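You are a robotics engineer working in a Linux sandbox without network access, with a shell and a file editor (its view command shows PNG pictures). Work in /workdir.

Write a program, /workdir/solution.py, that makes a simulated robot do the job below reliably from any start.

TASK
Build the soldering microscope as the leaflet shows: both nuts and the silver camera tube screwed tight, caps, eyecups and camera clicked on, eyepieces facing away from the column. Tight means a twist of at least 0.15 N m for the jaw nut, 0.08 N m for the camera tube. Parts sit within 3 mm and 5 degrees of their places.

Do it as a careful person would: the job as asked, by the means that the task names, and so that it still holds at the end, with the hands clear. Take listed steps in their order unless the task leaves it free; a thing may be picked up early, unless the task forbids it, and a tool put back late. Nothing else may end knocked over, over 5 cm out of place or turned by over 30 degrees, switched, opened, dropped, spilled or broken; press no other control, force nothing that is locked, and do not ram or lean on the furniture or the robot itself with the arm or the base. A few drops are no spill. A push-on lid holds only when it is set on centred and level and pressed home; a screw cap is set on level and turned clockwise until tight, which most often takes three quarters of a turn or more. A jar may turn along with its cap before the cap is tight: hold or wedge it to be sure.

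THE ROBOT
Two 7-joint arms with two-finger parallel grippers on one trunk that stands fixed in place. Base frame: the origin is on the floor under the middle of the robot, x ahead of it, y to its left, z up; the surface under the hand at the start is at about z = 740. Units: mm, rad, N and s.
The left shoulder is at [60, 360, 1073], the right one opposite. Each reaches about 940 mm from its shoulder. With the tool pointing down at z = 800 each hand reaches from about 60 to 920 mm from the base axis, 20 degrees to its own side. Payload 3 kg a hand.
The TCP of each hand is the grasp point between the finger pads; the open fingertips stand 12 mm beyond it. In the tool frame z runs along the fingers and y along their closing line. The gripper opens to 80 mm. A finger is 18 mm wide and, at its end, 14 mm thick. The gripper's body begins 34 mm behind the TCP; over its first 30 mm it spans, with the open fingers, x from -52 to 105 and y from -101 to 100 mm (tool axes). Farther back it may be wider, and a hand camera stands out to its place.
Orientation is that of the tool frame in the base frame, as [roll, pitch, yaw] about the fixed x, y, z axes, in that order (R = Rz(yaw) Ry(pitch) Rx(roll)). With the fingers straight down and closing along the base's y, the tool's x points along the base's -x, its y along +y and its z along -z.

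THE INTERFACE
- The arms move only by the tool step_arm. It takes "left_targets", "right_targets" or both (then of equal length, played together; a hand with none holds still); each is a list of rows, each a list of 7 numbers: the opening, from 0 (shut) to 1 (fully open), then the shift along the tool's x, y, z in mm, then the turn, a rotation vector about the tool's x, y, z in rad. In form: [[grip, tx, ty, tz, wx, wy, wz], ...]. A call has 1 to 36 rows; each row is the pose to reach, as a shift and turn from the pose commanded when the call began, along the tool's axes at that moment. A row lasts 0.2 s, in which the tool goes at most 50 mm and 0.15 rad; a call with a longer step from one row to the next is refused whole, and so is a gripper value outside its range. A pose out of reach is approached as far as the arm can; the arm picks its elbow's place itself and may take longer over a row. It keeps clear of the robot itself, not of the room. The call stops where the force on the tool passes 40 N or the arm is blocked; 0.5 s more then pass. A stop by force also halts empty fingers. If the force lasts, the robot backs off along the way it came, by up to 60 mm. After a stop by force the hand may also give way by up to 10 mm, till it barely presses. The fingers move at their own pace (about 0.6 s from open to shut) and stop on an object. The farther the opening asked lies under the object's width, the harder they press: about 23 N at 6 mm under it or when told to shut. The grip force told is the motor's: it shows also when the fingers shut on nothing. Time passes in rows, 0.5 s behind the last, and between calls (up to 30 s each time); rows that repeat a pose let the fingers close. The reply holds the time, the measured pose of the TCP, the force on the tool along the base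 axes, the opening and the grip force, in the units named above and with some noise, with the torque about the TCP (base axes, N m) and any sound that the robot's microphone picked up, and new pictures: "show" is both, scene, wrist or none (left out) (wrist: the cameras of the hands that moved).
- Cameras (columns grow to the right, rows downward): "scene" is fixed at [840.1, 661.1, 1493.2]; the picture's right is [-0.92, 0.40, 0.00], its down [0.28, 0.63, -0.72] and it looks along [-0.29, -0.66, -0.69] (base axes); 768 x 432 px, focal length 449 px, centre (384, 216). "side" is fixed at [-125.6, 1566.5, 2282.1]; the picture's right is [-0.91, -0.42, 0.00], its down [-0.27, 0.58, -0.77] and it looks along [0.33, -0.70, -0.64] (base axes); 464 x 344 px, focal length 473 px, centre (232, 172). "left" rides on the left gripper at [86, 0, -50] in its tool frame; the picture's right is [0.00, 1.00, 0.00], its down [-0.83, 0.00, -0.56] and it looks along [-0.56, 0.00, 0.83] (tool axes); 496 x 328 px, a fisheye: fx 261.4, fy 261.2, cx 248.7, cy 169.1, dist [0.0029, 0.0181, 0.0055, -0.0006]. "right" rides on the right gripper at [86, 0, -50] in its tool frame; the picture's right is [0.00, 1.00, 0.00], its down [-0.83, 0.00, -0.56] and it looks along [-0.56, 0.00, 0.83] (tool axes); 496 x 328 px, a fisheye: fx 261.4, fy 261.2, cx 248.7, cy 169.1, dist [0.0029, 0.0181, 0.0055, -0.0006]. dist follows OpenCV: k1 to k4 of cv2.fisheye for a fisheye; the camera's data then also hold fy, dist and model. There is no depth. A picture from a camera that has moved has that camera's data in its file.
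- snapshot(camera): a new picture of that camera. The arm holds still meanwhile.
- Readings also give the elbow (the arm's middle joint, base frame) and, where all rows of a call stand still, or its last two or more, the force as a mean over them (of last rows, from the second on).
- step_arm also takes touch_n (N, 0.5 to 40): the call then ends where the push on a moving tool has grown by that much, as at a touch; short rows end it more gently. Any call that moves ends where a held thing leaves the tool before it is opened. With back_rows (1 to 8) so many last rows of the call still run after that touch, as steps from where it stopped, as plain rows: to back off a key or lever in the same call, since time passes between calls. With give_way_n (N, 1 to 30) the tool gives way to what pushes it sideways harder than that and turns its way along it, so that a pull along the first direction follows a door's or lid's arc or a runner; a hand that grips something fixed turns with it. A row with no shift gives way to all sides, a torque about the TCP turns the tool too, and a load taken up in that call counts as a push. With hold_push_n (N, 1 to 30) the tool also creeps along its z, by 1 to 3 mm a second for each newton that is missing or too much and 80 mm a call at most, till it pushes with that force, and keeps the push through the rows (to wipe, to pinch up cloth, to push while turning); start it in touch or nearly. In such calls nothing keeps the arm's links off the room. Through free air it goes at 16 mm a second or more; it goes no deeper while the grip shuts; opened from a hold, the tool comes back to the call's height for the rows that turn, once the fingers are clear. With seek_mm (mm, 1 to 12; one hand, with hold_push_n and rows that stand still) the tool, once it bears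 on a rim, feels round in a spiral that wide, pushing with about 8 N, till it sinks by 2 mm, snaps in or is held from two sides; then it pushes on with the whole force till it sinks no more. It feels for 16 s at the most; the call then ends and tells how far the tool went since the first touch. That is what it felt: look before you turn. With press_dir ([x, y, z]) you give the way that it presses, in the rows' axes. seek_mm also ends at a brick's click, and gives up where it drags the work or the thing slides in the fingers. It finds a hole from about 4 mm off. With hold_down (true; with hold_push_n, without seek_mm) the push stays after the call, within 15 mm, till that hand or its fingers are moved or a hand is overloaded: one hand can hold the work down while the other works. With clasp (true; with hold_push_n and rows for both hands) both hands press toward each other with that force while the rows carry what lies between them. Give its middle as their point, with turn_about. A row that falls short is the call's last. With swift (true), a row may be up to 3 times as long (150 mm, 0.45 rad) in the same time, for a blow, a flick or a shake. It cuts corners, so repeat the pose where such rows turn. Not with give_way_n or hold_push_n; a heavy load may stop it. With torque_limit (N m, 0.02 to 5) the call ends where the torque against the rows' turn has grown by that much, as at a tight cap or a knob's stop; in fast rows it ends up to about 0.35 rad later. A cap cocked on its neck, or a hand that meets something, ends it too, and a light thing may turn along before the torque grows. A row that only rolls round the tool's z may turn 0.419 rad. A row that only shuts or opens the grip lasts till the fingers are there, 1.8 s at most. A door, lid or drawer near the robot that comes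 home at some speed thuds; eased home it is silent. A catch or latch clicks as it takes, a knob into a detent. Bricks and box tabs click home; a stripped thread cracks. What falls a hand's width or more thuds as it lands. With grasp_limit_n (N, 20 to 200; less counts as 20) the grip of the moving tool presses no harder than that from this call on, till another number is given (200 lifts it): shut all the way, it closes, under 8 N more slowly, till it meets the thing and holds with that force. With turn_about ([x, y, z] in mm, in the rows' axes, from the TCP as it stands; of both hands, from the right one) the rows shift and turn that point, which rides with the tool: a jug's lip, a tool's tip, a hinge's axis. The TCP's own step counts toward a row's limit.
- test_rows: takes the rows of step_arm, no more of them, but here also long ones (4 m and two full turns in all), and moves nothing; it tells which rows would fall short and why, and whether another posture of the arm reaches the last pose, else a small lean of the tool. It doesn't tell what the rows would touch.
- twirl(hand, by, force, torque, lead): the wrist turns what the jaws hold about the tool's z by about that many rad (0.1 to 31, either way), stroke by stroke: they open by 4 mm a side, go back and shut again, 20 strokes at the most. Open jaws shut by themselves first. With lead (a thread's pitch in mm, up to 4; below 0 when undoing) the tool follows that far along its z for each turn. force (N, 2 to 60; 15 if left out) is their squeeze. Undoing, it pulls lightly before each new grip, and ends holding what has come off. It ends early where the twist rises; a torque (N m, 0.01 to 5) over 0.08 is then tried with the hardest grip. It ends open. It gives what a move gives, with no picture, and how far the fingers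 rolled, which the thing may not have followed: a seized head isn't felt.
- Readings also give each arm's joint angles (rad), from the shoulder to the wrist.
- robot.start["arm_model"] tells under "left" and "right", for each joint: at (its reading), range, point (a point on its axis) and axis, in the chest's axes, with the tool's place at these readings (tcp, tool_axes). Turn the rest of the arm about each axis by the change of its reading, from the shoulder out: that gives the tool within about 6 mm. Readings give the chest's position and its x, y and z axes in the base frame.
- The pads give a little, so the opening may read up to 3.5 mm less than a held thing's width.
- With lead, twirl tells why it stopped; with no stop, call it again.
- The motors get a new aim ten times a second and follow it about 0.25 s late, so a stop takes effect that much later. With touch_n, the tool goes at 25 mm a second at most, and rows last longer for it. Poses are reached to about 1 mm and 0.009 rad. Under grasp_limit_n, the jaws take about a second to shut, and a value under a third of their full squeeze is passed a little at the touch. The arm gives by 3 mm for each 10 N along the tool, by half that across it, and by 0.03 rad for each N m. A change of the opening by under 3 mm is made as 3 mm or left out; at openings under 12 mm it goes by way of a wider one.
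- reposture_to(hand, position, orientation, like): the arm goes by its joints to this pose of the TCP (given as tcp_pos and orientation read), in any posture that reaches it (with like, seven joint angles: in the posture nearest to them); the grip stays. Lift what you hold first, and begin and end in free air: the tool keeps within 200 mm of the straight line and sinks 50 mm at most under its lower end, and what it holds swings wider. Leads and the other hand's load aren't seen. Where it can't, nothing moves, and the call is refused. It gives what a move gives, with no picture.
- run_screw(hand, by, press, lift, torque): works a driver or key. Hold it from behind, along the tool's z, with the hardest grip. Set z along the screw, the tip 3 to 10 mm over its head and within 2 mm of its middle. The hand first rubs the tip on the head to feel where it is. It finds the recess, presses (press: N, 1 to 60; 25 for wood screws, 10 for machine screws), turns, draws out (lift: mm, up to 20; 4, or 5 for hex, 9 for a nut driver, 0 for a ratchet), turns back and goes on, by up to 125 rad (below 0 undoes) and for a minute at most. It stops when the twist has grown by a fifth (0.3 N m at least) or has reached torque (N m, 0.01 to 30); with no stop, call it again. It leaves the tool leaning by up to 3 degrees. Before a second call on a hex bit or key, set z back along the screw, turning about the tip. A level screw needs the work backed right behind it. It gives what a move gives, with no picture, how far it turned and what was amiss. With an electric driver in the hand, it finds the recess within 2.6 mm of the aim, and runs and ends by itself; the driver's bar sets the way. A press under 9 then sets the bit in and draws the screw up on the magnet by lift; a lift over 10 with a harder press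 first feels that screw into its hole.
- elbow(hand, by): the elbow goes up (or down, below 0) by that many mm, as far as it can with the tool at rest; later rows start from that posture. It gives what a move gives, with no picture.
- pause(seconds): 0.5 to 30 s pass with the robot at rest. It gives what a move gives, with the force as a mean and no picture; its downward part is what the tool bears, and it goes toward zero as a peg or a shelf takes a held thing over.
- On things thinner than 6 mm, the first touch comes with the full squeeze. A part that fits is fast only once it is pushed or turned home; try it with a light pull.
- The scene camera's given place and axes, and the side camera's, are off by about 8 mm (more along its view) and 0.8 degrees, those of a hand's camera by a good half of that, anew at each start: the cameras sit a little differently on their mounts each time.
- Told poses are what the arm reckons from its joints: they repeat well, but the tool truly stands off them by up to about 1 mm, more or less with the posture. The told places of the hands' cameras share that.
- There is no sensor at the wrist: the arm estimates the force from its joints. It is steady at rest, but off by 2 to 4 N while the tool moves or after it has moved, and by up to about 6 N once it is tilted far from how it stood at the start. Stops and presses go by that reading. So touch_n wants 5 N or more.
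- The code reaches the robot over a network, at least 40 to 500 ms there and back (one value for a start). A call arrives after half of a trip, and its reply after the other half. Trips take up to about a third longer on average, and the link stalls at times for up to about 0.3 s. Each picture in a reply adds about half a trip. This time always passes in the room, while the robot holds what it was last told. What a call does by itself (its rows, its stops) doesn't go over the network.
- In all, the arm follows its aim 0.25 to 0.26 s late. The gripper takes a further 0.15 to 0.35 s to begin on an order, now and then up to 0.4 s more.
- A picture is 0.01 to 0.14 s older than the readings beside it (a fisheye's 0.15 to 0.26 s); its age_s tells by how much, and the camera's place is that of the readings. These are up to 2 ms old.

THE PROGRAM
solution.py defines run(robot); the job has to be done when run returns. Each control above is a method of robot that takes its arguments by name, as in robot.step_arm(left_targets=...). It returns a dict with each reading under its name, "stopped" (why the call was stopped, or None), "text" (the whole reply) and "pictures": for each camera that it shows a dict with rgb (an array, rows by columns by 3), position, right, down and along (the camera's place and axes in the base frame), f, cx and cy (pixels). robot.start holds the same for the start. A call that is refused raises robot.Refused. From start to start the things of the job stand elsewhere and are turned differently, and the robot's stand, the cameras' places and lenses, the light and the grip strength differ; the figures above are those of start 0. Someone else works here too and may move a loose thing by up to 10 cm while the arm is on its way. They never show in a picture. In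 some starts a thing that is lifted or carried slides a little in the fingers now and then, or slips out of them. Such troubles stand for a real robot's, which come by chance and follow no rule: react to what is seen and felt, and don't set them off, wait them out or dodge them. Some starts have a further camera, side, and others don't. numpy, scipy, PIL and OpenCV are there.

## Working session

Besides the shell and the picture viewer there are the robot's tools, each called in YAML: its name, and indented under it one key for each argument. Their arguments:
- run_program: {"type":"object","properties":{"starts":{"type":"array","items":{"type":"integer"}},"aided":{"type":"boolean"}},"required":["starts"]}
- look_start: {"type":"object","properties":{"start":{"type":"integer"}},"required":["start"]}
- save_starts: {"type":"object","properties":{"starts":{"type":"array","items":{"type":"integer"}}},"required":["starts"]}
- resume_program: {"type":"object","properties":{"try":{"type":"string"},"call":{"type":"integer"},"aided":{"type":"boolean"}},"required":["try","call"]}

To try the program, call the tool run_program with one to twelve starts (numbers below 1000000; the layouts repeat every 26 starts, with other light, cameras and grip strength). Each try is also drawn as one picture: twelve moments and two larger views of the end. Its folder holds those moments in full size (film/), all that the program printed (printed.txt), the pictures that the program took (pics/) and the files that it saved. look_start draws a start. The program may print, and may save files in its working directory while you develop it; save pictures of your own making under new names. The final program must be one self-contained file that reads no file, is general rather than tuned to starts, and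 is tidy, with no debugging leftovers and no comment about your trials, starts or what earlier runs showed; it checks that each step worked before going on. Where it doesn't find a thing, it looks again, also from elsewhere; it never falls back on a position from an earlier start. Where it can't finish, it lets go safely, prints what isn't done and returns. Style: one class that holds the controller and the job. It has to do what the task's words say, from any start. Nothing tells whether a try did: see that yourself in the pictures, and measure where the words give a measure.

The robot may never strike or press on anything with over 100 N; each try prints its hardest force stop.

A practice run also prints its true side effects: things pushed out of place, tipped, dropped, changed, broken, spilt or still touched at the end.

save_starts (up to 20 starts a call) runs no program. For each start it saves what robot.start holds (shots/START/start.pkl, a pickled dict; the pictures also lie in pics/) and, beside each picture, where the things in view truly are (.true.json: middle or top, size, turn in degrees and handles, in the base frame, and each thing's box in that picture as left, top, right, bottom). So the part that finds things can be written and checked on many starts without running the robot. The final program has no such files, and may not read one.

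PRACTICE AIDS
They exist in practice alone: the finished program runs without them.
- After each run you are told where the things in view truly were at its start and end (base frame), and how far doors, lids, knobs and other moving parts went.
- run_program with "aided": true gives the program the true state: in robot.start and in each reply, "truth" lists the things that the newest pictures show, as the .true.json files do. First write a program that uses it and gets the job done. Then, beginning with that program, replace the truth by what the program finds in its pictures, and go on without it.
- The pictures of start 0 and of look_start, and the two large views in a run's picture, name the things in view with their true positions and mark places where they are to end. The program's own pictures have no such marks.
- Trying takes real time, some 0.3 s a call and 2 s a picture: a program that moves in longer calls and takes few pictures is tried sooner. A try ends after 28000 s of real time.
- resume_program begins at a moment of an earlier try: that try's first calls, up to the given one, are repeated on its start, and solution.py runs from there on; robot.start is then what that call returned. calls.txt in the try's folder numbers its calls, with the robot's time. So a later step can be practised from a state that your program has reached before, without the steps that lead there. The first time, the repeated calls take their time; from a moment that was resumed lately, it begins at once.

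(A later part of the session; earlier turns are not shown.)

```bash
cd /workdir; cat dev/j1_core.py dev/j5_screw.py
```

```text
# ---------------------------------------------------------------- the controller and the job

class MicroscopeBuilder:
    """Drives the two arms and builds the microscope. A step that goes wrong raises RuntimeError."""

    def __init__(self, robot):
        self.robot = robot
        self.now, self.sounds = dict(robot.start), []
        self.arms, self.aim, self.opening, self.mount = {}, {}, {}, {}
        for hand in HANDS:
            arm = read_arm(robot.start["arm_model"][hand], robot.start["chest position"])
            arm.pedestal = solid("unknown", 90, 600, 1170, pose(*arm.point[0][:2]))
            arm.side = np.sign(arm.point[0][1])
            self.arms[hand] = arm
            self.aim[hand] = self.tool(hand)
            self.opening[hand] = FULLY_OPEN
            self.mount[hand] = inverse(self.tool(hand)) @ camera_pose(robot.start["pictures"][hand])
        self.held, self.stance = dict.fromkeys(HANDS), dict.fromkeys(HANDS)
        self.things, self.built, self.hints, self.lost = [], {}, {kind: [] for kind in KIT}, set()
        self.room, self.bounds = UNSEEN_ROOM, None
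        self.chance = np.random.default_rng(0)

    # ------------------------------------------------------------ readings and plain moves

    def call(self, control, **options):
        try:
            reply = getattr(self.robot, control)(**options)
        except self.robot.Refused as refusal:
            raise RuntimeError(f"{control} was refused: {refusal}") from refusal
        self.now.update(reply)
        self.sounds += [line for line in reply["text"].splitlines() if line.startswith("heard")]
        return reply

    def tool(self, hand):
        return pose(*self.now[hand + "_tcp_pos"], *self.now[hand + "_orientation"][::-1])

    def joints(self, hand):
        return np.array(self.now[hand + "_joint angles"], float)

    def glide(self, hand, goal=None, opening=None, step=40.0, rest=0, **options):
        """Sets the fingers, then moves the tool straight by so many mm a row. Tells whether it got there.

        Only a move that feels its way may stop short.
        """
        goal = self.aim[hand] if goal is None else goal
        wait = opening is not None
        if wait:
            self.opening[hand] = float(np.clip(opening, 0, FULLY_OPEN))
        while True:
            way = to_twist(inverse(self.aim[hand]) @ goal)
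            turn = 0.06 if "torque_limit" in options else 0.41 if abs(way[:5]).max() < 1e-6 else 0.12
            count = max(1, int(np.ceil(max(np.linalg.norm(way[:3]) / step, np.linalg.norm(way[3:]) / turn))))
            shares = np.minimum(np.arange(1 - wait, count + rest + 1) / count, 1)
            rows = [[self.opening[hand] / FULLY_OPEN, *(way * share).tolist()] for share in shares[:36]]
            reply = self.call("step_arm", **{hand + "_targets": rows}, **options)
            self.aim[hand] = rigid(self.aim[hand] @ from_twist(rows[-1][1:]))
            too_far = "out of reach" in reply["text"]
            short = reply["stopped"] or too_far
            if short or "hold_push_n" in options:
                self.aim[hand] = self.tool(hand)
            if "left the tool" in reply["text"]:
                self.check_hold(hand)
            elif too_far or short and not options.keys() & {"touch_n", "hold_push_n", "torque_limit"}:
                raise RuntimeError(f"the {hand} hand stopped short: {reply['stopped'] or 'out of reach'}")
            elif short or len(shares) <= 36:
                return not short
            wait = False

    def look(self, hand, goal=None):
        """Moves there and takes a picture with that hand's camera."""
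        self.glide(hand, goal, rest=2, show="wrist")
        picture = self.now["pictures"].get(hand) or self.call("snapshot", camera=hand)["pictures"][hand]
        tool = self.tool(hand)
        view = make_view(picture, tool @ self.mount[hand], hand,
                         placed(hand_solids(self.now[hand + "_grip_width"]), tool))
        view.tool = tool
        return view

    # ------------------------------------------------------------ moves through the room

    def scene(self, *without):
        """The solids of the room and of all things that are not in a hand."""
        skip = [*without, *self.held.values()]
        return join(self.room, *[solids_of(t) for t in self.things if not any(t is s for s in skip)])

    def obstacles(self, hand, *without):
        """The scene, the other arm, and the space in which parts that are missing may stand."""
        other = other_hand(hand)
        centres, load = arm_balls(self.arms[other], self.joints(other))[0][0], self.held[other]
        return join(self.scene(*without), self.arms[other].pedestal,
                    placed(join(WRIST, hand_solids(self.now[other + "_grip_width"])), self.tool(other)),
                    placed(SHAPES[load.kind], self.tool(other) @ load.in_hand) if load else join(),
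                    *[solid("unknown", 0.9 * r, -r, r, pose(*c)) for c, r in zip(centres, BALL_RADII)],
                    *[layer(tops(ready_shape(kind)).max() + 25 * (kind in self.lost)) for kind in GRIPS if self.missing(kind)])

    def riding_points(self, hand):
        """Points on the hand and on what it holds, in the tool frame."""
        points = list(hand_points(self.now[hand + "_grip_width"]))
        if self.held[hand]:
            points.append(apply(self.held[hand].in_hand, surface_points(SHAPES[self.held[hand].kind], 14)))
        return np.vstack(points)

    def posture(self, hand, T, scene, near=None, pull=0.03):
        """The cost and the joint angles of the best posture at a tool pose."""
        arm = self.arms[hand]
        Q = arm_postures(arm, T)
        if not len(Q):
            return np.inf, None
        near = self.joints(hand) if near is None else near
        costs = posture_costs(arm, Q) + pull * ((Q - near) ** 2).sum(1)
        best = np.argsort(costs)[:60]
        gaps = link_clearance(arm, Q[best], scene)[0]
        costs = np.where(gaps > 5, costs[best] + (np.maximum(55 - gaps, 0) / 30) ** 2, np.inf)
        return costs.min(), Q[best[costs.argmin()]]

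    def lifted_postures(self, hand, q, scene):
        """Postures like this one, with the tool higher up and drawn in."""
        arm = self.arms[hand]
        T, found = arm_links(arm, q)[2][0], []
        inward = np.r_[unit(arm.point[0][:2] - T[:2, 3]), 0]
        for height in (900, 990, 1080, 1170, 1260):
            for draw in (0, 50, 120) if height > T[2, 3] + 30 else ():
                cost, lifted = self.posture(hand, shifted(T, inward * draw + UP * (height - T[2, 3])), scene, q, 1.0)
                if cost < 5:
                    found.append(lifted)
                    break
        return found

    def stray_postures(self, hand, start, goal, scene, count):
        """Postures somewhere between two others, with the tool at chance places over the bench."""
        arm, found = self.arms[hand], []
        for share in self.chance.random(count):
            near = start + share * (goal - start)
            T = pose(yaw=self.chance.normal(0, 0.4)) @ arm_links(arm, near)[2][0]
            T[:3, 3] = self.chance.uniform((250, -400, 950), (700, 400, 1330))
            cost, q = self.posture(hand, T, scene, near, 0.3)
            if cost < 6:
                found.append(q)
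        return found

    def nearby_postures(self, hand, q, scene, count):
        """Postures like this one, with the tool at chance places round about."""
        T = arm_links(self.arms[hand], q)[2][0]
        shifts = np.c_[self.chance.normal(0, 70, (count, 2)), self.chance.uniform(0, 150, count)]
        found = [self.posture(hand, shifted(T, shift), scene, q, 1.0) for shift in shifts]
        return [near for cost, near in found if cost < 6]

    def route(self, hand, goal):
        """Postures by which the arm gets to the goal posture, clear of everything."""
        arm, points, start = self.arms[hand], self.riding_points(hand), self.joints(hand)
        scene = self.obstacles(hand)

        def gaps(Q):
            links, tools = link_clearance(arm, Q, scene)
            return np.minimum(links, carried_clearance(points, tools, join(scene, arm.pedestal))), tools[:, :3, 3]

        def clear(a, b):
            along, path = gaps(np.linspace(a, b, 3 + int(abs(b - a).max() / 0.05)))
            wanted = np.minimum(*[along[end] - 3 + 0.25 * np.linalg.norm(path - path[end], axis=1) for end in (0, -1)])
            return (along >= np.minimum(wanted, 28)).all()

        if clear(start, goal):
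            return [goal]
        nodes, tried = [start, goal], {(0, 1): False}
        more = self.lifted_postures(hand, start, scene) + self.lifted_postures(hand, goal, scene)
        for _ in range(6):
            nodes += [q for q in more if gaps(q)[0][0] > 18]
            lengths = np.linalg.norm(np.array(nodes)[:, None] - nodes, axis=2) + 0.3
            while True:
                for (i, j), is_clear in tried.items():
                    if not is_clear:
                        lengths[i, j] = lengths[j, i] = 0
                way = shortest_way(lengths)
                untried = [leg for leg in map(tuple, map(sorted, zip(way, way[1:]))) if leg not in tried]
                if not untried:
                    break
                tried[untried[0]] = clear(*[nodes[k] for k in untried[0]])
            if way:
                return [nodes[k] for k in way[1:]]
            more = (self.stray_postures(hand, start, goal, scene, 16)
                    + self.nearby_postures(hand, start, scene, 8) + self.nearby_postures(hand, goal, scene, 8))
        raise RuntimeError(f"no clear way for the {hand} arm")

    def swing(self, hand, q, T, splits=3):
        """Moves an arm by its joints. With a load a long move may be refused, and is then halved."""
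        angles = Rotation.from_matrix(T[:3, :3]).as_euler("xyz")
        try:
            reply = self.call("reposture_to", hand=hand, position=T[:3, 3].tolist(),
                              orientation=angles.tolist(), like=q.tolist())
        except RuntimeError:
            if not splits:
                return self.glide(hand, T)
            middle = (self.joints(hand) + q) / 2
            self.swing(hand, middle, arm_links(self.arms[hand], middle)[2][0], splits - 1)
            return self.swing(hand, q, T, splits - 1)
        self.aim[hand] = self.tool(hand) if reply["stopped"] else T
        if reply["stopped"]:
            raise RuntimeError(f"the {hand} arm was stopped: {reply['stopped']}")

    def travel(self, hand, T, q=None):
        """Takes the tool to a pose in free air, round whatever is in the way."""
        arm = self.arms[hand]
        if q is None:
            cost, q = self.posture(hand, T, self.obstacles(hand))
            if cost == np.inf:
                raise RuntimeError(f"the {hand} arm cannot reach there")
        for via in self.route(hand, q):
            self.stance[hand] = None
            for leg in straight_legs(arm, self.joints(hand), via):
                self.swing(hand, leg, T if leg is q else arm_links(arm, leg)[2][0])

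    def park(self, hand):
        T = parking_pose(self.arms[hand])
        if np.linalg.norm(self.tool(hand)[:3, 3] - T[:3, 3]) > 20:
            self.travel(hand, T)

    def make_way(self, hand):
        """Parks the other hand, unless it has hold of something."""
        other = other_hand(hand)
        if not (self.held[other] or self.stance[other] and self.opening[other] < self.stance[other].grip.width):
            self.park(other)

    def reach_for(self, stance):
        """Takes a hand to where its straight way to a grasp begins."""
        hand = stance.hand
        self.make_way(hand)
        self.travel(hand, stance.high, stance.q)
        self.stance[hand] = stance
        if not self.held[hand]:
            self.opening[hand] = opening_for(stance.grip)

    def back_off(self, hand):
        """Draws a hand back along that straight way."""
        stance = self.stance[hand]
        way = unit(stance.way)
        left = (stance.high[:3, 3] - self.aim[hand][:3, 3]) @ way
        if left > 20:
            self.glide(hand, shifted(self.aim[hand], 15 * way), step=5)
        if left > 3:
            self.glide(hand, shifted(self.aim[hand], (stance.high[:3, 3] - self.aim[hand][:3, 3]) @ way * way))

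    def draw_back(self, hand):
        """The same with the fingers opened first."""
        self.glide(hand, opening=opening_for(self.stance[hand].grip))
        self.back_off(hand)

    # ------------------------------------------------------------ screwing and straightening

    def offset(self, step):
        """The shift and turn by which a built part is off its seat."""
        return to_twist(inverse(self.built[step.support].T @ step.seat) @ self.built[step.name].T)

    def turning_stance(self, hand, step, height, scene):
        """The best stance of a hand to turn a built part that is so high over its seat."""
        seat = self.built[step.support].T @ step.seat @ pose(z=height)
        poses = [seat @ turn for turn in symmetries(step.kind)]
        return min((self.stances(hand, grip, poses, 55 * seat[:3, 2], scene) for grip in GRIPS[step.kind]),
                   key=lambda stance: stance.cost)

    def hold_head(self, step):
        """Has a hand hold the head, which is loose in the objective, so that the other has room to
        turn the tube. Tells which hand."""
        head, tube = self.built["head"], self.built[step.name]
        scene, stances = join(self.scene(), placed(TURNING_HAND, tube.T)), []
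        for hand in HANDS:
            turning = self.turning_stance(other_hand(hand), step, 0, self.scene(tube))
            for grip in HEAD_HOLDS:
                stances.append(self.stances(hand, grip, [head.T], -60 * (head.T @ grip.T)[:3, 2], scene))
                stances[-1].cost += grip.cost + turning.cost
        stance = min(stances, key=lambda stance: stance.cost)
        if stance.cost == np.inf:
            raise RuntimeError("no hand can hold the head")
        hand, grip = stance.hand, stance.grip
        self.note("hold head", hand, grip.width, round(grip.tilt / DEG), round(stance.cost, 1))
        self.reach_for(stance)
        self.locate_work(head, head.T, [self.look(hand)])
        self.glide(hand, head.T @ grip.T @ pose(z=-40))
        self.grasp(hand, head.T, grip)
        if abs(self.now[hand + "_grip_width"] - grip.width) > 5:
            raise RuntimeError("the head is not in the fingers")
        return hand

    def free_turns(self, hand, T, grip, scene, most):
        """The angles, at most so far apart, between which a hand can turn a part about its z."""
        body, fingers = hand_points(opening_for(grip))
        ends = []
        for sign in (-1, 1):
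            angle, q = 0.0, self.joints(hand)
            usual = self.posture(hand, T @ grip.T, scene, q, 1.0)[0]
            while abs(angle) < most:
                tool = T @ pose(yaw=angle + 0.1 * sign) @ grip.T
                cost, q = self.posture(hand, tool, scene, q, 1.0)
                if (cost > usual + 1 or carried_clearance(body, tool[None], scene)[0] < 8
                        or carried_clearance(fingers, tool[None], scene)[0] < 0.5):
                    break
                angle += 0.1 * sign
            ends.append(angle)
        if ends[1] - ends[0] <= most:
            return ends
        middle = np.clip(0, ends[0] + most / 2, ends[1] - most / 2)
        return middle - most / 2, middle + most / 2

    def stroke(self, step, hand, grip, T, start, angle):
        """Grips a part at that pose, turns it clockwise and lets go. Tells the twist that it let go of."""
        self.glide(hand, T @ pose(yaw=start) @ grip.T)
        self.glide(hand, opening=grip.width - step.squeeze)
        if self.now[hand + "_grip_width"] < grip.width - 3:
            self.forget(self.built.pop(step.name), T[:3, 3])
            raise RuntimeError("it has come off its stud")
        self.glide(hand, T @ pose(yaw=start - angle) @ grip.T)
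        twist = self.now[hand + "_ft_torque"][2]
        self.glide(hand, opening=opening_for(grip))
        self.note("stroke", round(angle, 1), True, round(twist - self.now[hand + "_ft_torque"][2], 2))
        return twist - self.now[hand + "_ft_torque"][2]

    def tighten(self, step, hands):
        """Turns a part down its thread with one of these hands. Tells whether it is tight then.

        The pads slip at well over the torque that is asked, so the strokes go on beyond the
        thread's end. The twist is read with much noise, and only a mean of several counts.
        """
        thing, support = self.built[step.name], self.built[step.support]
        height = np.clip(self.offset(step)[2], 0, step.thread)
        height = step.thread if height > step.thread - 1.5 else height
        scene = self.scene(thing) if len(hands) > 1 else self.obstacles(*hands, thing)
        stance = min((self.turning_stance(hand, step, height, scene) for hand in hands), key=lambda stance: stance.cost)
        if stance.cost > MOST_AWKWARD:
            raise RuntimeError(f"no hand can get at the {step.name}")
        hand, grip, seat = stance.hand, stance.grip, inverse(support.T) @ stance.T
        self.reach_for(stance)
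        self.locate_work(support, thing.T, self.look_round(hand, self.near(support, thing.T), thing.T))
        self.glide(hand, support.T @ seat @ pose(z=20) @ grip.T)
        self.glide(hand, support.T @ seat @ grip.T, step=5, touch_n=8)
        low, high = self.free_turns(hand, support.T @ seat, grip, scene, 2.8)
        if high - low < 0.3:
            raise RuntimeError("there is no room to turn it")
        self.note("screw", hand, grip.tilt / DEG, round(low, 1), round(high, 1), height)
        left, twists, tight = 2 * PI * height, [], False
        while not tight and left > -14:
            angle = min(max(left, 0.8), high - low)
            T = support.T @ seat @ pose(z=max(left, 0) / (2 * PI) - height)
            twists.append(self.stroke(step, hand, grip, T, np.clip(angle / 2, low + angle, high), angle))
            left -= angle
            tight = left < -3.5 and np.mean(twists[-3:]) > READ_SHARE * step.torque
        self.note("SCREWED", step.name, round(np.mean(twists[-3:]), 2), round(left, 1))
        thing.T = support.T @ step.seat
        self.back_off(hand)
        if not tight:
            self.locate(thing, self.look_round(hand, [thing], thing.T), [1, 1, 3, 0.01, 0.01, 1e-4])
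        return tight

    def screw(self, step):
        holder = self.hold_head(step) if step.support == "head" else None
        self.built[step.name].fast = self.tighten(step, [hand for hand in HANDS if hand != holder])
        if holder:
            self.draw_back(holder)
            self.locate_head(other_hand(holder))
        if not self.built[step.name].fast:
            raise RuntimeError("it does not get tight")

    def head_error(self, askew):
        return wrap(heading(self.built["base"].T) + askew - heading(self.built["head"].T))

    def locate_head(self, hand):
        """Finds how far the head has been turned."""
        head = self.built["head"]
        group = self.carried_by(head)
        item = self.sight_head(group, self.look_round(hand, group, head.T @ pose(-20, 0, 100)), range(-99, 37, 9))
        if item.support < HINT:
            raise RuntimeError("the head is not seen")
        self.move(head, item.T)

    def head_handles(self):
        """The kind and pose of the outermost round thing on each eye tube."""
        for name, tube in zip(("first", "second"), EYE_TUBES):
            outer = self.built.get(name + " cup") or self.built.get(name + " eyepiece")
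            yield (outer.kind, outer.T) if outer else ("eyepiece", self.built["head"].T @ tube @ pose(z=-41))

    def turn_head(self, askew=0.0):
        """Turns the head till the eyepieces face away from the column, or by an angle from that.

        By as much as it lags behind the hand, the next turn goes further.
        """
        head, lag = self.built["head"], 0.0
        for _ in range(5):
            self.note("head error", round(self.head_error(askew) / DEG, 1))
            if abs(self.head_error(askew)) < 2 * DEG:
                return
            angle = np.clip(self.head_error(askew), -0.7, 0.7)
            turn, best = head.T @ pose(yaw=angle) @ inverse(head.T), SimpleNamespace(cost=MOST_AWKWARD)
            scene, rest = self.scene(), self.scene(*self.carried_by(head))
            for kind, T in self.head_handles():
                for hand, grip, spin in product(HANDS, GRIPS[kind], symmetries(kind)[::2]):
                    stance = self.stances(hand, grip, [T @ spin], 45 * T[:3, 2], scene)
                    if stance.cost < best.cost:
                        after = self.stances(hand, grip, [turn @ T @ spin], 45 * turn[:3, :3] @ T[:3, 2], rest)
                        stance.cost = max(stance.cost, after.cost)
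                        best = min(best, stance, key=lambda stance: stance.cost)
            if best.cost == MOST_AWKWARD:
                raise RuntimeError("no hand can get at the head")
            hand, hold = best.hand, inverse(head.T) @ best.T
            self.reach_for(best)
            self.locate_work(head, best.T, self.look_round(hand, self.carried_by(head), best.T))
            self.glide(hand, head.T @ hold @ pose(z=25) @ best.grip.T)
            self.grasp(hand, head.T @ hold, best.grip)
            angle = np.clip(self.head_error(askew) + lag * np.sign(self.head_error(askew)), -0.7, 0.7)
            for share in np.linspace(0, 1, 2 + int(abs(angle) / 0.15))[1:]:
                self.glide(hand, head.T @ pose(yaw=share * angle) @ hold @ best.grip.T, step=4)
            self.move(head, head.T @ pose(yaw=angle) @ inverse(head.T))
            best.way = 45 * (head.T @ hold)[:3, 2]
            best.high = shifted(self.aim[hand], best.way)
            self.draw_back(hand)
            expected = self.head_error(askew)
            self.locate_head(hand)
            lag = np.clip((self.head_error(askew) - expected) * np.sign(angle), 0, 5 * DEG)
        if abs(self.head_error(askew)) > 4 * DEG:
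            raise RuntimeError("the head does not stay as it is turned")
```

```bash
cd /workdir; cat dev/j2_see.py dev/j6_job.py
```

```text
    # ------------------------------------------------------------ finding things

    def look_from(self, hand, point, bearing, slant, distance):
        """A picture of a point from the nearest clear place in that direction, if there is one."""
        self.make_way(hand)
        scene, points = self.obstacles(hand), self.riding_points(hand)
        back = -apply(pose(yaw=bearing, pitch=-slant), [0, 0, -1.0])
        for further in range(0, 240, 30):
            T = aimed_tool(self.mount[hand], point + back * (distance + further), bearing, slant)
            if carried_clearance(points, T[None], join(scene, self.arms[hand].pedestal))[0] > 30:
                cost, q = self.posture(hand, T, scene)
                if cost < 2.5:
                    self.travel(hand, T, q)
                    return [self.look(hand)]
        return []

    def overview(self, stray=0.0):
        """Pictures from high up that cover the bench, from places that stray so far from the usual."""
        views = []
        for hand in HANDS:
            side = self.arms[hand].side
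            for x, y, bearing, slant in OVERVIEW:
                eye = np.r_[[x, y * side] + self.chance.uniform(-stray, stray, 2), 1130]
                views += self.look_from(hand, eye, bearing * side * DEG, slant * DEG, 0)
        return views

    def look_about(self, point):
        """Close pictures of a place from several sides."""
        views = []
        for hand in sorted(HANDS, key=lambda hand: np.linalg.norm(self.arms[hand].point[0] - point)):
            ahead = np.arctan2(*(point - self.arms[hand].point[0])[1::-1])
            for turn, slant in ((-1.1, 0.5), (0, 0.15), (0, 0.7), (1.1, 0.5)) if len(views) < 3 else ():
                views += self.look_from(hand, point, ahead + turn, slant, 200)
        return views

    def calibrate(self, base, views):
        """Corrects each camera's mount, and the views, by how the base plate looks in them."""
        item = guess(SHAPES["base"], base.T, level_doubt(6, 0.04, 0.7))
        errors = fine_fit([item], views, self.scene(base), (5, 3, 1.5, 0.9), calibrate=True)
        base.T = item.T
        for hand in HANDS:
            self.mount[hand] = self.mount[hand] @ from_twist(errors[hand])
        for view in views:
            view.T = view.tool @ self.mount[view.hand]

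    def missing(self, kind):
        return KIT[kind].count - sum(thing.kind == kind for thing in self.things)

    def add(self, kind, T):
        """A thing has a support once it is built on. One that only sits there has a way to be lifted,
        and one that has fallen a direction that points down."""
        thing = SimpleNamespace(kind=kind, T=T, found_at=T[:3, 3], support=None, lift=None, fast=False, down=None)
        self.things.append(thing)
        return thing

    def forget(self, thing, place):
        """Takes a thing for missing, and notes where to look for it: at that place and where it lay."""
        self.things = [other for other in self.things if other is not thing]
        self.hints[thing.kind] = [np.r_[spot[:2], TABLE_Z] for spot in (place, thing.found_at)]
        self.lost.add(thing.kind)

    def racks(self, kind):
        return [thing for thing in self.things if thing.kind == KIT[kind].rack]

    def find_base(self, views):
        """The base is found before the cameras are calibrated, so each trial fit calibrates them."""
        trials = []
        for T in likely_poses(SHAPES["base"], 1, views, self.bounds, {}, 3, self.room):
            for yaw in (0, PI):
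                trials.append(guess(SHAPES["base"], T @ pose(yaw=yaw), level_doubt(6, 0.04, 0.7)))
                fine_fit(trials[-1:], best_views(views, T[:3, 3], 8), BENCH, (4, 2, 1), calibrate=True)
        best = max(trials, key=lambda item: item.support, default=None)
        if best is None or best.support < FAINT:
            raise RuntimeError("the base is not found")
        return self.add("base", best.T)

    def candidates(self, kind, way, views, bounds, maps, count, floor=0):
        """Fits of a part that lies in a way at the likeliest places, each with the support for a
        pose that looks alike."""
        scene = self.scene(*self.racks(kind)) if way.rack else self.scene()
        doubt = level_doubt(4, 0.1 if way.turns else 1e-4, *((1.5, 0.04) if way.down else ()))
        doubt = [4, 15, 0.5, 1e-4, 0.02, 0.02] if kind == "leaflet" else doubt
        for T in likely_poses(way.shape, way.turns, views, bounds, maps, count, scene, floor):
            near = best_views(views, T[:3, 3] + 10 * UP, 6)
            poses = [T @ pose(yaw=2 * PI * k / way.alike) for k in range(max(1, way.alike // max(way.turns, 1)))]
            *rivals, best = sorted((fit(way.shape, turned, doubt, near, scene, turned) for turned in poses),
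                                   key=lambda item: item.support)
            best.kind, best.way, best.down, best.views = kind, way, way.down, near
            best.rank, best.rival = best.support, rivals[-1].support if rivals else 0.0
            yield best

    def lost_candidates(self, kind, views, bounds, maps, wary):
        """Fits of a part that may have fallen over, off its rack, onto the base or against something."""
        items, scene = [], self.scene(*self.racks(kind))
        for down, floor in product([None, *FALLS[kind][0]], (0, PLATE_TOP)):
            items += self.candidates(kind, lie(kind, down), views, bounds, maps, 2 if floor else 4, floor)
        for item in items:
            halves = [placed(SHAPES[kind], item.way.rest), SHAPES[item.way.rack]] if item.way.rack else []
            for half, other in zip(halves, halves[::-1]):
                if fit(half, item.T, level_doubt(1, 0.02), item.views, join(scene, placed(other, item.T))).support < FAINT:
                    item.support = 0.0
        for item in sorted(items, key=lambda item: evidence(item) * credit(item, item.views, scene))[-3:]:
            if HINT < item.support < 0.55 and not item.way.rack:
                leaning = leaning_fit(item, item.views, self.scene())
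                if evidence(leaning) > 1.2 * evidence(item):
                    item.T, item.support, item.seen, item.down = leaning.T, leaning.support, leaning.seen, item.down or FOOT
        for item in items:
            item.support *= credit(item, item.views, scene, 0.0 if wary else 0.8)
            item.rank, item.rival = item.support * item.seen ** 0.25, 1.0
        items.sort(key=lambda item: evidence(item) * (0.95 if item.down else 1))
        return [item for k, item in enumerate(items)
                if not any(np.linalg.norm(better.T[:2, 3] - item.T[:2, 3]) < 12 for better in items[k + 1:])]

    def find(self, kinds, views, place=None, wary=True):
        """Adds the missing things of these kinds that the views show clearly on the bench, all over
        it or round a place, and notes where others may lie. While wary, it takes a thing that
        might lie in another way only from a close look."""
        bounds, maps, items, hints = np.array(self.bounds), {}, [], {kind: [] for kind in kinds}
        if place is not None:
            bounds = np.clip(np.repeat(place[:2], 2) + [-160, 160, -160, 160],
                             bounds[[0, 0, 2, 2]], bounds[[1, 1, 3, 3]] + [0, 0, 90, 90])
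        for kind in filter(self.missing, kinds):
            items += (self.lost_candidates(kind, views, bounds, maps, wary) if kind in self.lost
                      else self.candidates(kind, lie(kind), views, bounds, maps, 4 + 3 * KIT[kind].count))
        for item in sorted(items, key=lambda item: -item.rank):
            kind, spot = item.kind, np.r_[item.T[:2, 3], TABLE_Z]
            others = [thing for thing in self.things if thing.kind != item.way.rack]
            points = apply(item.T, surface_points(item.shape[item.shape["drawn"]], 10))
            solids = join(*[solids_of(thing) for thing in others if thing.kind != "leaflet" or kind not in self.lost])
            if (not self.missing(kind) or distances(solids, points).min() < (-7 if item.down else -4)
                    or kind in self.lost and distances(solids, points.mean(0)) < 0):
                continue
            close = place is not None and np.linalg.norm(spot - place) < 40
            if item.support > CLEAR and (close or not wary or item.rival < 0.85 * item.support):
                if kind in self.lost and hints[kind]:
                    continue
                self.things = others
                sunk = depth_in_bench(item) if item.down else 0
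                self.add(kind, shifted(item.T, sunk * UP) @ item.way.rest).down = item.down
                if item.way.rack:
                    self.add(item.way.rack, item.T)
            elif (item.support > (HINT if place is None else FAINT) and not close
                  and all(np.linalg.norm(spot - hint) > 30 for hint in hints[kind])):
                hints[kind].append(spot)
        for kind in kinds:
            self.hints[kind] = hints[kind][:3] + self.hints[kind]

    def search(self, kind):
        """Looks for the missing parts of a kind: where they may lie, and then all over the bench."""
        visited, rounds = [], 0
        for _ in range(16):
            if not self.missing(kind):
                self.hints[kind] = []
                return
            self.hints[kind] = [hint for hint in self.hints[kind]
                                if all(np.linalg.norm(hint - place) > 25 for place in visited)]
            place = self.hints[kind].pop(0) if self.hints[kind] else None
            visited, rounds = ([], rounds + 1) if place is None else ([*visited, place], rounds)
            views = self.overview(40) if place is None else self.look_about(place)
            if views:
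                self.find([kind], views, place, wary=rounds < 2)
        raise LookupError(f"a {kind} is not found")

    def account_for_parts(self):
        for kinds in SEARCH_ORDER:
            for kind in kinds:
                self.search(kind)

    def survey(self):
        """Finds the bench, the base and the parts, and calibrates the hand cameras on the way."""
        views = self.overview(0 if self.bounds is None else 40)
        corner = bench_corner(views)
        x, y = corner[:2, 3]
        self.bounds = (x + 8, x + 650, y + 15, y + 1110)
        self.room, self.things = join(BENCH, placed(SURROUNDINGS, corner)), []
        base = self.built["base"] = self.find_base(views)
        self.calibrate(base, views)
        self.find(SEARCH_ORDER[0], views)
        self.find(["leaflet"], views, wary=False)
        for hand in HANDS[::-1]:
            for bearing, slant in CALIBRATION:
                views += self.look_from(hand, apply(base.T, [10, 0, 25]),
                                        bearing * self.arms[hand].side * DEG, slant * DEG, 200)
        self.calibrate(base, views)
        for kinds in SEARCH_ORDER:
            self.find(kinds, views)

    # ------------------------------------------------------------ the job

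    def recover(self):
        """Brings the hands into free air, and puts back what they hold."""
        for hand in HANDS:
            thing, stance = self.held[hand], self.stance[hand]
            if thing and not self.holds(hand):
                self.held[hand] = None
                self.forget(thing, self.tool(hand)[:3, 3])
            if stance:
                if not self.held[hand] and self.opening[hand] < opening_for(stance.grip):
                    self.glide(hand, opening=opening_for(stance.grip))
                self.back_off(hand)
        for thing in filter(None, list(self.held.values())):
            self.set_down(thing.origin)

    def persist(self, action, *arguments):
        """Tries an action again and again, each time from a safe state."""
        for tries_left in range(5, -1, -1):
            try:
                self.recover()
                return action(*arguments)
            except RuntimeError as trouble:
                self.note("TROUBLE", trouble)
                if not tries_left:
                    raise

    def goals(self, step, hover=LOW_HOVER):
        """The poses in which a step's part may be seated, and the way back from there."""
        goal = self.built[step.support].T @ step.seat
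        return [goal @ turn for turn in symmetries(step.kind)], goal[:3, 2] * (step.lead + hover)

    def plan_step(self, step, things):
        return self.plan(things, *self.goals(step, SEAT_HOVER)) or self.plan(things, *self.goals(step))

    def easy_head_turn(self, step, things):
        """The head's angle from straight at which a part is easiest to bring to its eye tube, if any."""
        head, costs = self.built["head"], {}
        for askew in (0.0, -0.35, 0.35, -0.7, 0.7):
            turn = head.T @ pose(yaw=self.head_error(askew)) @ inverse(head.T)
            self.move(head, turn)
            plan = self.plan_step(step, things)
            self.move(head, inverse(turn))
            if plan:
                costs[askew] = plan.cost + 2 * abs(askew)
        return min(costs, key=costs.get, default=None)

    def prepare(self, step):
        """A plan for a step. Till there is one, the head is turned or parts are set aside."""
        for _ in range(6):
            self.account_for_parts()
            things = self.loose(step.kind)
            things = ([thing for thing in things if thing.lift is not None]
                      or [thing for thing in things if thing.down] or things)
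            plan = things[0].down not in (None, FOOT) and self.plan_aside(things[0])
            if plan:
                self.carry(plan)
                continue
            plan = self.plan_step(step, things)
            if plan:
                return plan
            askew = self.easy_head_turn(step, things) if step.kind in ("eyepiece", "cup") else None
            if askew is None:
                self.set_aside(things[0], *self.goals(step))
            else:
                self.turn_head(askew)
        raise RuntimeError(f"no hand can bring the {step.name} to its place")

    def do(self, step):
        if step.name not in self.built:
            if step.kind in ("holder", "column", "arm", "head"):
                self.make_room()
            plan = self.prepare(step)
            self.pick(plan)
            self.put(plan, step)
        thing = self.built[step.name]
        if step.thread and not thing.fast:
            self.screw(step)
        if step is STEPS[-1]:
            self.locate_head(next(hand for hand in HANDS if self.stance[hand]))
        if step.kind == "tube" or step is STEPS[-1]:
            self.turn_head()

    def rest(self):
        for hand in HANDS:
            self.park(hand)

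    def let_go(self, hand):
        """Sets what a hand holds down on whatever is under it."""
        self.glide(hand, shifted(self.aim[hand], UP * (TABLE_Z - self.aim[hand][2, 3])), step=5, touch_n=8)
        self.glide(hand, opening=FULLY_OPEN)
        self.glide(hand, shifted(self.aim[hand], HOVER * UP))

    def build(self):
        done = 0
        try:
            self.persist(self.survey)
            for step in STEPS:
                self.persist(self.do, step)
                done += 1
        except (RuntimeError, LookupError) as trouble:
            print(f"Stopped, as {trouble}. Not done: {', '.join(step.name for step in STEPS[done:])}.")
        try:
            self.persist(self.rest)
        except RuntimeError as trouble:
            print(f"The arms are not parked, as {trouble}.")
            for hand in filter(self.held.get, HANDS):
                with suppress(RuntimeError):
                    self.let_go(hand)


def run(robot):
    MicroscopeBuilder(robot).build()
```

```bash
cd /workdir; cat dev/j3_plan.py; cat tools/hold.py; cat dev/log.py
```

```text
    # ------------------------------------------------------------ choosing a grasp

    def stances(self, hand, grip, poses, way, scene, shape=join()):
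        """The cheapest of the part's poses for a hand with that grip, which comes and goes by a way.

        The part's shape is given where it may itself be in the way of the open hand.
        """
        body, fingers = hand_points(opening_for(grip))
        best = SimpleNamespace(cost=np.inf)
        for T in poses:
            tool = T @ grip.T
            lowest = min(apply(tool, body)[:, 2].min(), apply(tool, fingers)[:, 2].min())
            if tool[2, 2] > 0.3 or lowest < TABLE_Z or not len(arm_postures(self.arms[hand], tool, 0.1)):
                continue
            path = np.array([shifted(tool, way * share) for share in (0, 0.07, 0.2, 0.45, 0.7, 1)])
            scene_now = join(scene, self.arms[hand].pedestal, placed(shape, T))
            body_gap = carried_clearance(body, path, scene_now).min()
            finger_gap = carried_clearance(fingers, path[:4], scene_now).min()
            cost = (max(22 - body_gap, 0) ** 2 / 150 + max(5 - finger_gap, 0) ** 2 / 15
                    + 0.75 * angle_between(way, -tool[:3, 2]) ** 2)
            if body_gap < 2.5 or finger_gap < 0.5 or cost > best.cost:
                continue
            low_cost, low = self.posture(hand, tool, scene, pull=0.02)
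            if cost + low_cost < best.cost:
                high_cost, high = self.posture(hand, path[-1], scene, low, 1.0)
                cost += max(low_cost, (low_cost + high_cost) / 2)
                if cost < best.cost:
                    best = SimpleNamespace(cost=cost, hand=hand, grip=grip, T=T, way=way, high=path[-1], q=high)
        return best

    def plan(self, things, goals, way, away=(), most=MOST_AWKWARD, enough=0.0, pinches=()):
        """The cheapest choice of a thing, a hand and a grip to take it to one of the goal poses, or
        one that is cheap enough, if there is one with some other things out of the way."""
        best = SimpleNamespace(cost=most, thing=None)
        for slant, thing in product((None, SLANTED_LIFT), things):
            scene = self.scene(thing, *away)
            lift = slant if slant is not None else HOVER * UP if thing.lift is None else thing.lift
            if slant is not None and (best.thing or thing.lift is not None or not lifts_clear(thing, lift, scene)):
                continue
            shape = SHAPES[thing.kind] if thing.down else join()
            for grip in sorted(pinches or grips_for(thing), key=lambda grip: grip.cost + grip.tilt ** 2):
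                starts = grasp_poses(thing, grip.skew)
                for hand in HANDS if max(grip.cost + 0.4, enough) < best.cost else ():
                    take = self.stances(hand, grip, starts, lift, scene, shape)
                    if grip.cost + take.cost < best.cost:
                        put = self.stances(hand, grip, goals, way, scene, shape)
                        cost = grip.cost + take.cost + put.cost
                        if cost < best.cost:
                            best = SimpleNamespace(cost=cost, thing=thing, take=take, put=put, meeting=None)
        return best if best.thing else None

    def meeting(self, take, put, turn):
        """Stances in free air, each from its own side, in which a part passes from hand to hand."""
        scene, found = self.scene(), []
        places = self.chance.uniform((380, -130, 950), (620, 130, 1250), (600, 3))
        for place, spin in zip(places, Rotation.random(len(places), self.chance).as_matrix()):
            poses = frame(spin.T, place), frame(spin.T, place) @ turn
            ways = [-MEETING_WAY * (T @ stance.grip.T)[:3, 2] for T, stance in zip(poses, (take, put))]
            if all(unit(way)[1] * self.arms[stance.hand].side > 0.45 for way, stance in zip(ways, (take, put))):
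                found.append([self.stances(stance.hand, stance.grip, [T], way, scene)
                              for T, way, stance in zip(poses, ways, (take, put))])
        return min((pair for pair in found if pair[0].cost + pair[1].cost < 4),
                   key=lambda pair: pair[0].cost + pair[1].cost, default=None)

    def plan_hand_over(self, thing, goals, away=()):
        """A plan in which one hand takes a part and the other puts it at one of the goal poses."""
        def options(grips, poses):
            found = [self.stances(hand, grip, poses, HOVER * UP, scene, SHAPES[thing.kind])
                     for grip, hand in product(grips, HANDS) if not grip.skew]
            return [stance for stance in found if stance.cost < MOST_AWKWARD]

        scene = self.scene(thing, *away)
        takes = options(grips_for(thing), grasp_poses(thing))
        pairs = product(takes, options(grips_for(thing), goals) if takes else [])
        for take, put in sorted(pairs, key=lambda pair: sum(stance.cost + stance.grip.cost for stance in pair)):
            for turn in symmetries(thing.kind)[::1 if KIT[thing.kind].turns else 6] if take.hand != put.hand else ():
                if hands_clear(take.grip, put.grip, turn) and hands_clear(put.grip, take.grip, inverse(turn)):
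                    meeting = self.meeting(take, put, turn)
                    if meeting:
                        return SimpleNamespace(cost=take.cost + put.cost, thing=thing, take=take, put=put, meeting=meeting)

    def roomy_places(self, thing):
        """The places on the bench where a hand has most room, also once the microscope stands."""
        grid = bench_grid((self.bounds[0] + 45, 760, -400, 400), 15).reshape(-1, 3)
        scene = join(self.scene(thing)[1:], *microscope(self.built["base"].T))
        room = np.minimum(distances(scene, grid + 5 * UP) + 65,
                          distances(scene[tops(scene) > TABLE_Z + 36], grid + 36 * UP)).clip(0, 140)
        far = np.linalg.norm(grid - thing.T[:3, 3], axis=1)
        room -= 0.1 * abs(grid[:, 0] - 560) + 0.03 * far + 100 * (far < 100)
        for _ in range(5):
            place = grid[room.argmax()]
            room[np.linalg.norm(grid - place, axis=1) < 70] = -1e3
            yield place

    def rests(self, thing, down):
        """For each roomy place the part as it might lie there, in each turn for which there is room."""
        way, scene = lie(thing.kind, down), self.scene(thing)[1:]
        for place in self.roomy_places(thing):
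            rests = [SimpleNamespace(kind=thing.kind, T=pose(*place, yaw) @ way.rest, lift=None, down=down)
                     for yaw in (np.arange(0, 2 * PI / way.turns, PI / 4) if way.turns else [0])]
            yield [there for there in rests if distances(scene, surface_points(solids_of(there), 15)).min() > 20]

    def upright_rests(self, thing):
        """The same for the part upright. The head and the board can only go back on their racks."""
        if thing.kind not in ("head", "board"):
            return self.rests(thing, FOOT if KIT[thing.kind].rack else None)
        return [[SimpleNamespace(kind=thing.kind, T=rack.T @ KIT[thing.kind].rest, lift=None, down=None)]
                for rack in self.racks(thing.kind) if thing.down]

    def plan_aside(self, thing, away=(), goals=None, way=None, pinches=()):
        """A plan that stands a part at a roomy place, from where it can go on to the goals.

        Where one hand cannot turn a fallen part so far, it is passed to the other.
        """
        upright = []
        for rests in self.upright_rests(thing):
            poses = [T for there in rests if goals is None or self.plan([there], goals, way, [thing], enough=5)
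                     for T in grasp_poses(there)]
            plan = poses and thing.down != TOP and self.plan(
                [thing], [each for T in poses for each in landings(thing, T)], HOVER * UP, away,
                MOST_AWKWARD + 3, pinches=pinches)
            if plan:
                return plan
            upright += poses
        return self.plan_hand_over(thing, upright, away) if thing.down and upright else None

    def plan_shift(self, thing, away, pinches):
        """A plan that takes a fallen part as it lies to a roomy place, in a chance turn."""
        for rests in filter(None, self.rests(thing, thing.down)):
            plan = self.plan([thing], grasp_poses(self.chance.choice(rests)), HOVER * UP, away,
                             MOST_AWKWARD + 3, pinches=pinches)
            if plan:
                return plan

    def pinches(self, thing, away):
        """Some chance ways to hold a part that a hand can get to."""
        def within_reach(grip):
            body, fingers = (apply(T @ grip.T, points) for points in hand_points(opening_for(grip)))
            return distances(scene, fingers).min() > 0.5 and distances(scene, body).min() > 2.5 and any(
                self.stances(hand, grip, [T], HOVER * UP, scene, SHAPES[thing.kind]).cost < MOST_AWKWARD
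                for hand in HANDS)

        T, scene = grasp_poses(thing)[0], self.scene(thing, *away)
        return list(islice(filter(within_reach, chance_pinches(thing, self.chance)), 25))

    def loose(self, kind=None):
        return [thing for thing in self.things
                if thing.kind in GRIPS and thing.support is None and kind in (None, thing.kind)]

    def set_aside(self, thing, goals=None, way=None, keep=()):
        """Moves a part to a roomy place, or else the neighbour that is in the way of it. If the
        usual grips do not serve, any other is tried."""
        def gap(other):
            return distances(solids_of(other), surface_points(solids_of(thing), 20)).min()

        def plan_without(away, usual):
            pinches = [] if usual else self.pinches(thing, away)
            plan = (pinches or usual and thing.down in (None, FOOT)) and self.plan_aside(thing, away, goals, way, pinches)
            return plan or thing.down and (pinches or usual) and self.plan_shift(thing, away, pinches)

        keep = [thing, *keep]
        neighbours = sorted((other for other in self.loose() if other.kind not in ("head", "board")
                             and gap(other) < 150 and not any(other is kept for kept in keep)),
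                            key=lambda other: (other.kind == "column", gap(other)))
        for usual in (True, False):
            plan = plan_without([], usual)
            if plan:
                return self.carry(plan)
            for count, neighbour in enumerate(neighbours, 1):
                away = neighbours[:count]
                if usual and goals and self.plan([thing], goals, way, away) or plan_without(away, usual):
                    return self.set_aside(neighbour, keep=keep)
        raise RuntimeError(f"no hand can get at the {thing.kind}")

    def cost_by_then(self, thing, step):
        """How awkward a loose part will be to take at its step, if the microscope is near it by then."""
        before = STEPS[:STEPS.index(step)]
        grown = join(*microscope(self.built["base"].T)[:len(before) + 1])
        if KIT[thing.kind].rack or distances(grown, thing.T[:3, 3]) > 220:
            return 0.0
        gone = [other for earlier in before for other in self.loose(earlier.kind)]
        scene, cost = join(self.scene(thing, *gone), grown), np.inf
        for grip, hand in product(GRIPS[thing.kind], HANDS):
            if cost > 3:
                stance = self.stances(hand, grip, grasp_poses(thing, grip.skew), HOVER * UP, scene)
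                cost = min(cost, grip.cost + stance.cost)
        return cost

    def make_room(self):
        """Sets aside the parts that will be hard to take once the microscope has grown."""
        for step in STEPS:
            self.account_for_parts()
            for thing in self.loose(step.kind):
                cost = self.cost_by_then(thing, step)
                plan = cost > 3 and self.plan_aside(thing)
                if plan and plan.cost < cost - 1:
                    self.carry(plan)
import sys
exec(open('/workdir/tools/mock.py').read())
seen={}
for f in sorted(glob.glob('/workdir/runs/03[3-9]_*/ck_camera.pkl')+glob.glob('/workdir/runs/04[0-2]_*/ck_camera.pkl')): seen[int(f.split('start')[1].split('/')[0])%26]=f
class Done(Exception): pass
for lay in sorted(seen)[int(sys.argv[1])::2]:
    b=from_ck(seen[lay]); st=[s for s in STEPS if s.kind=='tube'][0]; t0=time.time(); out=[]
    def reach(stance):
        h=stance.hand; T=stance.T@stance.grip.T; q=b.posture(h,T,b.scene(),stance.q,1.0)[1]
        b.now[h+'_joint angles']=q; b.now[h+'_tcp_pos']=T[:3,3]; b.now[h+'_orientation']=Rotation.from_matrix(T[:3,:3]).as_euler('xyz'); b.now[h+'_grip_width']=stance.grip.width; b.st=stance; raise Done
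    b.reach_for=reach
    try: b.hold_head(st)
    except Done: pass
    except RuntimeError as e: print(lay,e); continue
    B=b.st; A=other_hand(B.hand); tube=b.built['tube']; sc=b.obstacles(A,tube); s=b.turning_stance(A,st,3,sc)
    gap=distances(placed(TURNING_HAND,tube.T),apply(B.T@B.grip.T,np.vstack(hand_points(B.grip.width)))).min()
    try: n=len(b.route(A,s.q))
    except RuntimeError: n='NO ROUTE'
    b.now[A+'_joint angles']=s.q; lo,hi=b.free_turns(A,s.T,s.grip,sc,2.8)
    print(lay,b.built['head'].T[:2,3].round(),B.hand,B.grip.width,round(B.grip.tilt/DEG),(B.T@B.grip.T)[:3,2].round(1),f'cost {B.cost:.1f} gap {gap:.0f} | A {s.grip.tilt/DEG:.0f} {s.cost:.1f} range {lo:.1f} {hi:.1f} route {n} {time.time()-t0:.0f}s',flush=True)

# ---- practice only: logging and checkpoints
import traceback,sys
REC=[]; TR=[]; NC=[0]; VERB=[False]; MB=MicroscopeBuilder; BRIEF=[]
def _t(line): open('trace.txt','a').write(line+'\n')
def _note(self,*a):
    line=' '.join(str(x) for x in a); _t('* '+line)
    if a[0] in('TROUBLE','ASIDE','SEARCH','SCREWED') or VERB[0]: BRIEF.append(f'#{NC[0]} '+line)
MB.note=_note
_call=MB.call
def _c(self,control,**o):
    try: r=_call(self,control,**o)
    finally: NC[0]+=1
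    if 'truth' in r and r['pictures']: TR.append((NC[0],r['truth'],[(t.kind,t.T.copy(),next((h for h in HANDS if self.held[h] is t),None),getattr(t,'in_hand',None)) for t in self.things],{h:self.tool(h) for h in HANDS}))
    h=o.get('hand') or ('left' if 'left_targets' in o else 'right')
    if control!='snapshot':
        t=r['text']; extra=' | '.join(l for l in t.split('\n') if not l.startswith(('left_','right_','left joints','right joints','clock','chest','Picture','picture')) and l.strip())
        _t(f"  #{NC[0]} {control[:5]} {h[0]} {[k for k in o if k not in('hand','left_targets','right_targets','position','orientation','like')]} p={np.array(r[h+'_tcp_pos'])} F={np.array(r[h+'_wrist_force'])} Tz={r[h+'_ft_torque'][2]} w={r[h+'_grip_width']} g={r[h+'_finger_force']} t={r['clock']} {extra.replace('; the commanded pose now lies on the row'+chr(39)+'s line, as far along as the tool got','').replace('the force on the tool changed by as much as was asked','touch')[:400]}")
        if 'heard' in extra and 'snap' not in extra: BRIEF.append(f'#{NC[0]} '+extra[extra.index('heard'):][:30])
    return r
MB.call=_c
_look=MB.look
def _l(self,hand,goal=None):
    v=_look(self,hand,goal); v.n=NC[0]; v.key=float(v.image[::37,::41].sum()); return v
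MB.look=_l
_fit=fit
def fit(shape,T,doubt,views,scene,axes=None):
    it=_fit(shape,T,doubt,views,scene,axes); f=sys._getframe(1); loc=f.f_locals
    while f.f_code.co_name in('sight','sight_head','<genexpr>','locate','trial'): f=f.f_back
    who=f.f_code.co_name
    if who not in('candidates','lost_candidates','leaning_fit') and not (who=='gauge' and doubt[0]==3 and it.support<0.4):
        kind=[k for k in SHAPES if SHAPES[k] is shape]; kind=kind[0] if kind else '+'.join(t.kind for t in loc.get('things',[]))
        REC.append(dict(who=who,kind=kind,shape=shape,T0=T,T=it.T,doubt=doubt,axes=axes,scene=scene,support=it.support,call=NC[0],views=[{k:x for k,x in vars(v).items() if k not in('image','layers')} for v in views]))
        _t(f"  [{len(REC)-1}] {who} {kind} sup {it.support:.2f} seen {it.seen:.0f} move {it.move*[1,1,1,57,57,57]} err {it.error[:3]}")
    return it
def _wrap(name,before=None,after=None):
    old=getattr(MB,name)
    def new(self,*a,**k):
        if before: before(self,*a,**k)
        r=old(self,*a,**k)
        return after(self,r,*a,**k) if after else r
    setattr(MB,name,new)
def _cands(self,r,kind,*a):
    r=list(r)
    if kind not in self.lost or len(a)==4: _t(f'  cand {kind} '+' '.join(f'{i.T[0,3]:.0f},{i.T[1,3]:.0f},{i.T[2,3]-740:.0f}{"d"+str(i.down) if i.down else ""}:{i.support:.2f}/{i.seen:.0f}'.replace(', ',',') for i in sorted(r,key=lambda i:-i.rank)[:5]))
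    return r
_wrap('candidates',after=_cands); _wrap('lost_candidates',after=_cands)
_wrap('pick',lambda b,p:b.note('pick',p.thing.kind,p.thing.T[:3,3],p.take.hand,round(p.take.grip.tilt/DEG),p.take.grip.T[:3,3],p.take.grip.skew,round(p.take.cost,1),round(p.put.cost,1)))
_wrap('set_down',lambda b,s:b.note('ASIDE',b.held[s.hand].kind,s.T[:2,3].round()))
_wrap('look_about',lambda b,p:b.note('SEARCH',[k for k in KIT if b.missing(k)],p[:2].round()))
_wrap('persist',lambda b,f,*a:save(b,a[0].name if a else f.__name__))
def _short(self,r,hand,step,seat,stray):
    self.note('inserted',r,to_twist(inverse(self.built[step.support].T@seat)@self.tool(hand)@self.held[hand].in_hand)*[1,1,1,57,57,57],self.sounds)
    if not r: BRIEF.append(f'#{NC[0]} not in: {step.name}')
    return r
_wrap('insert',after=_short)
_gauge=MB.gauge
def _g(self,hand,views):
    t=self.held[hand]; a=t.in_hand.copy(); r=_gauge(self,hand,views); d=to_twist(t.in_hand@inverse(a))
    if np.linalg.norm(d[:3])>1 or np.linalg.norm(d[3:])>0.03: _t(f'* slid {t.kind} {(d*[1,1,1,57,57,57]).round(1)[[0,2,4]]}')
    if np.linalg.norm(d[:3])>5 or np.linalg.norm(d[3:])>0.1: BRIEF.append(f'#{NC[0]} slid {t.kind} {(d*[1,1,1,57,57,57]).round(0).astype(int)[[0,2,4]]}')
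    return r
MB.gauge=_g
def save(b,name):
    pickle.dump(({k:v for k,v in vars(b).items() if k not in('robot',)}|{'now':{k:v for k,v in b.now.items() if k not in('pictures','truth')}},NC[0]),open(f'ck_{name.replace(" ","_")}.pkl','wb')); _t(f"== before {name} call {NC[0]} clock {b.now['clock']} cpu {time.process_time():.0f}")
def load(robot,path):
    b=MB.__new__(MB); d,NC[0]=pickle.load(open(path,'rb')); vars(b).update(d); b.robot=robot; b.now=d.get('now',{})|dict(robot.start); b.sounds=[]
    b.lost=d.get('lost',set())
    for t in b.things: t.down=getattr(t,'down',None); t.found_at=getattr(t,'found_at',t.T[:3,3])
    return b
def finish(b):
    save(b,'end'); pickle.dump(REC,open('rec.pkl','wb')); pickle.dump(TR,open('truth.pkl','wb')); open('brief.txt','w').write('; '.join(BRIEF)); print('; '.join(BRIEF)[-500:]); print('calls',NC[0],'clock',b.now['clock'],'cpu',round(time.process_time()))
def guarded(b,f):
    try: f()
    except Exception: traceback.print_exc(file=sys.stdout)
    finish(b)
def run(robot):
    b=MB(robot); guarded(b,b.build)
def resume(robot,run,name,last=None):
    import glob
    b=load(robot,glob.glob(f'/workdir/runs/{run}_*')[0]+f'/ck_{name.replace(" ","_")}.pkl'); names=[s.name for s in STEPS]
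    def go():
        for st in STEPS[names.index(name) if name in names else 0:names.index(last)+1 if last else None]: b.persist(b.do,st)
    guarded(b,go)
```

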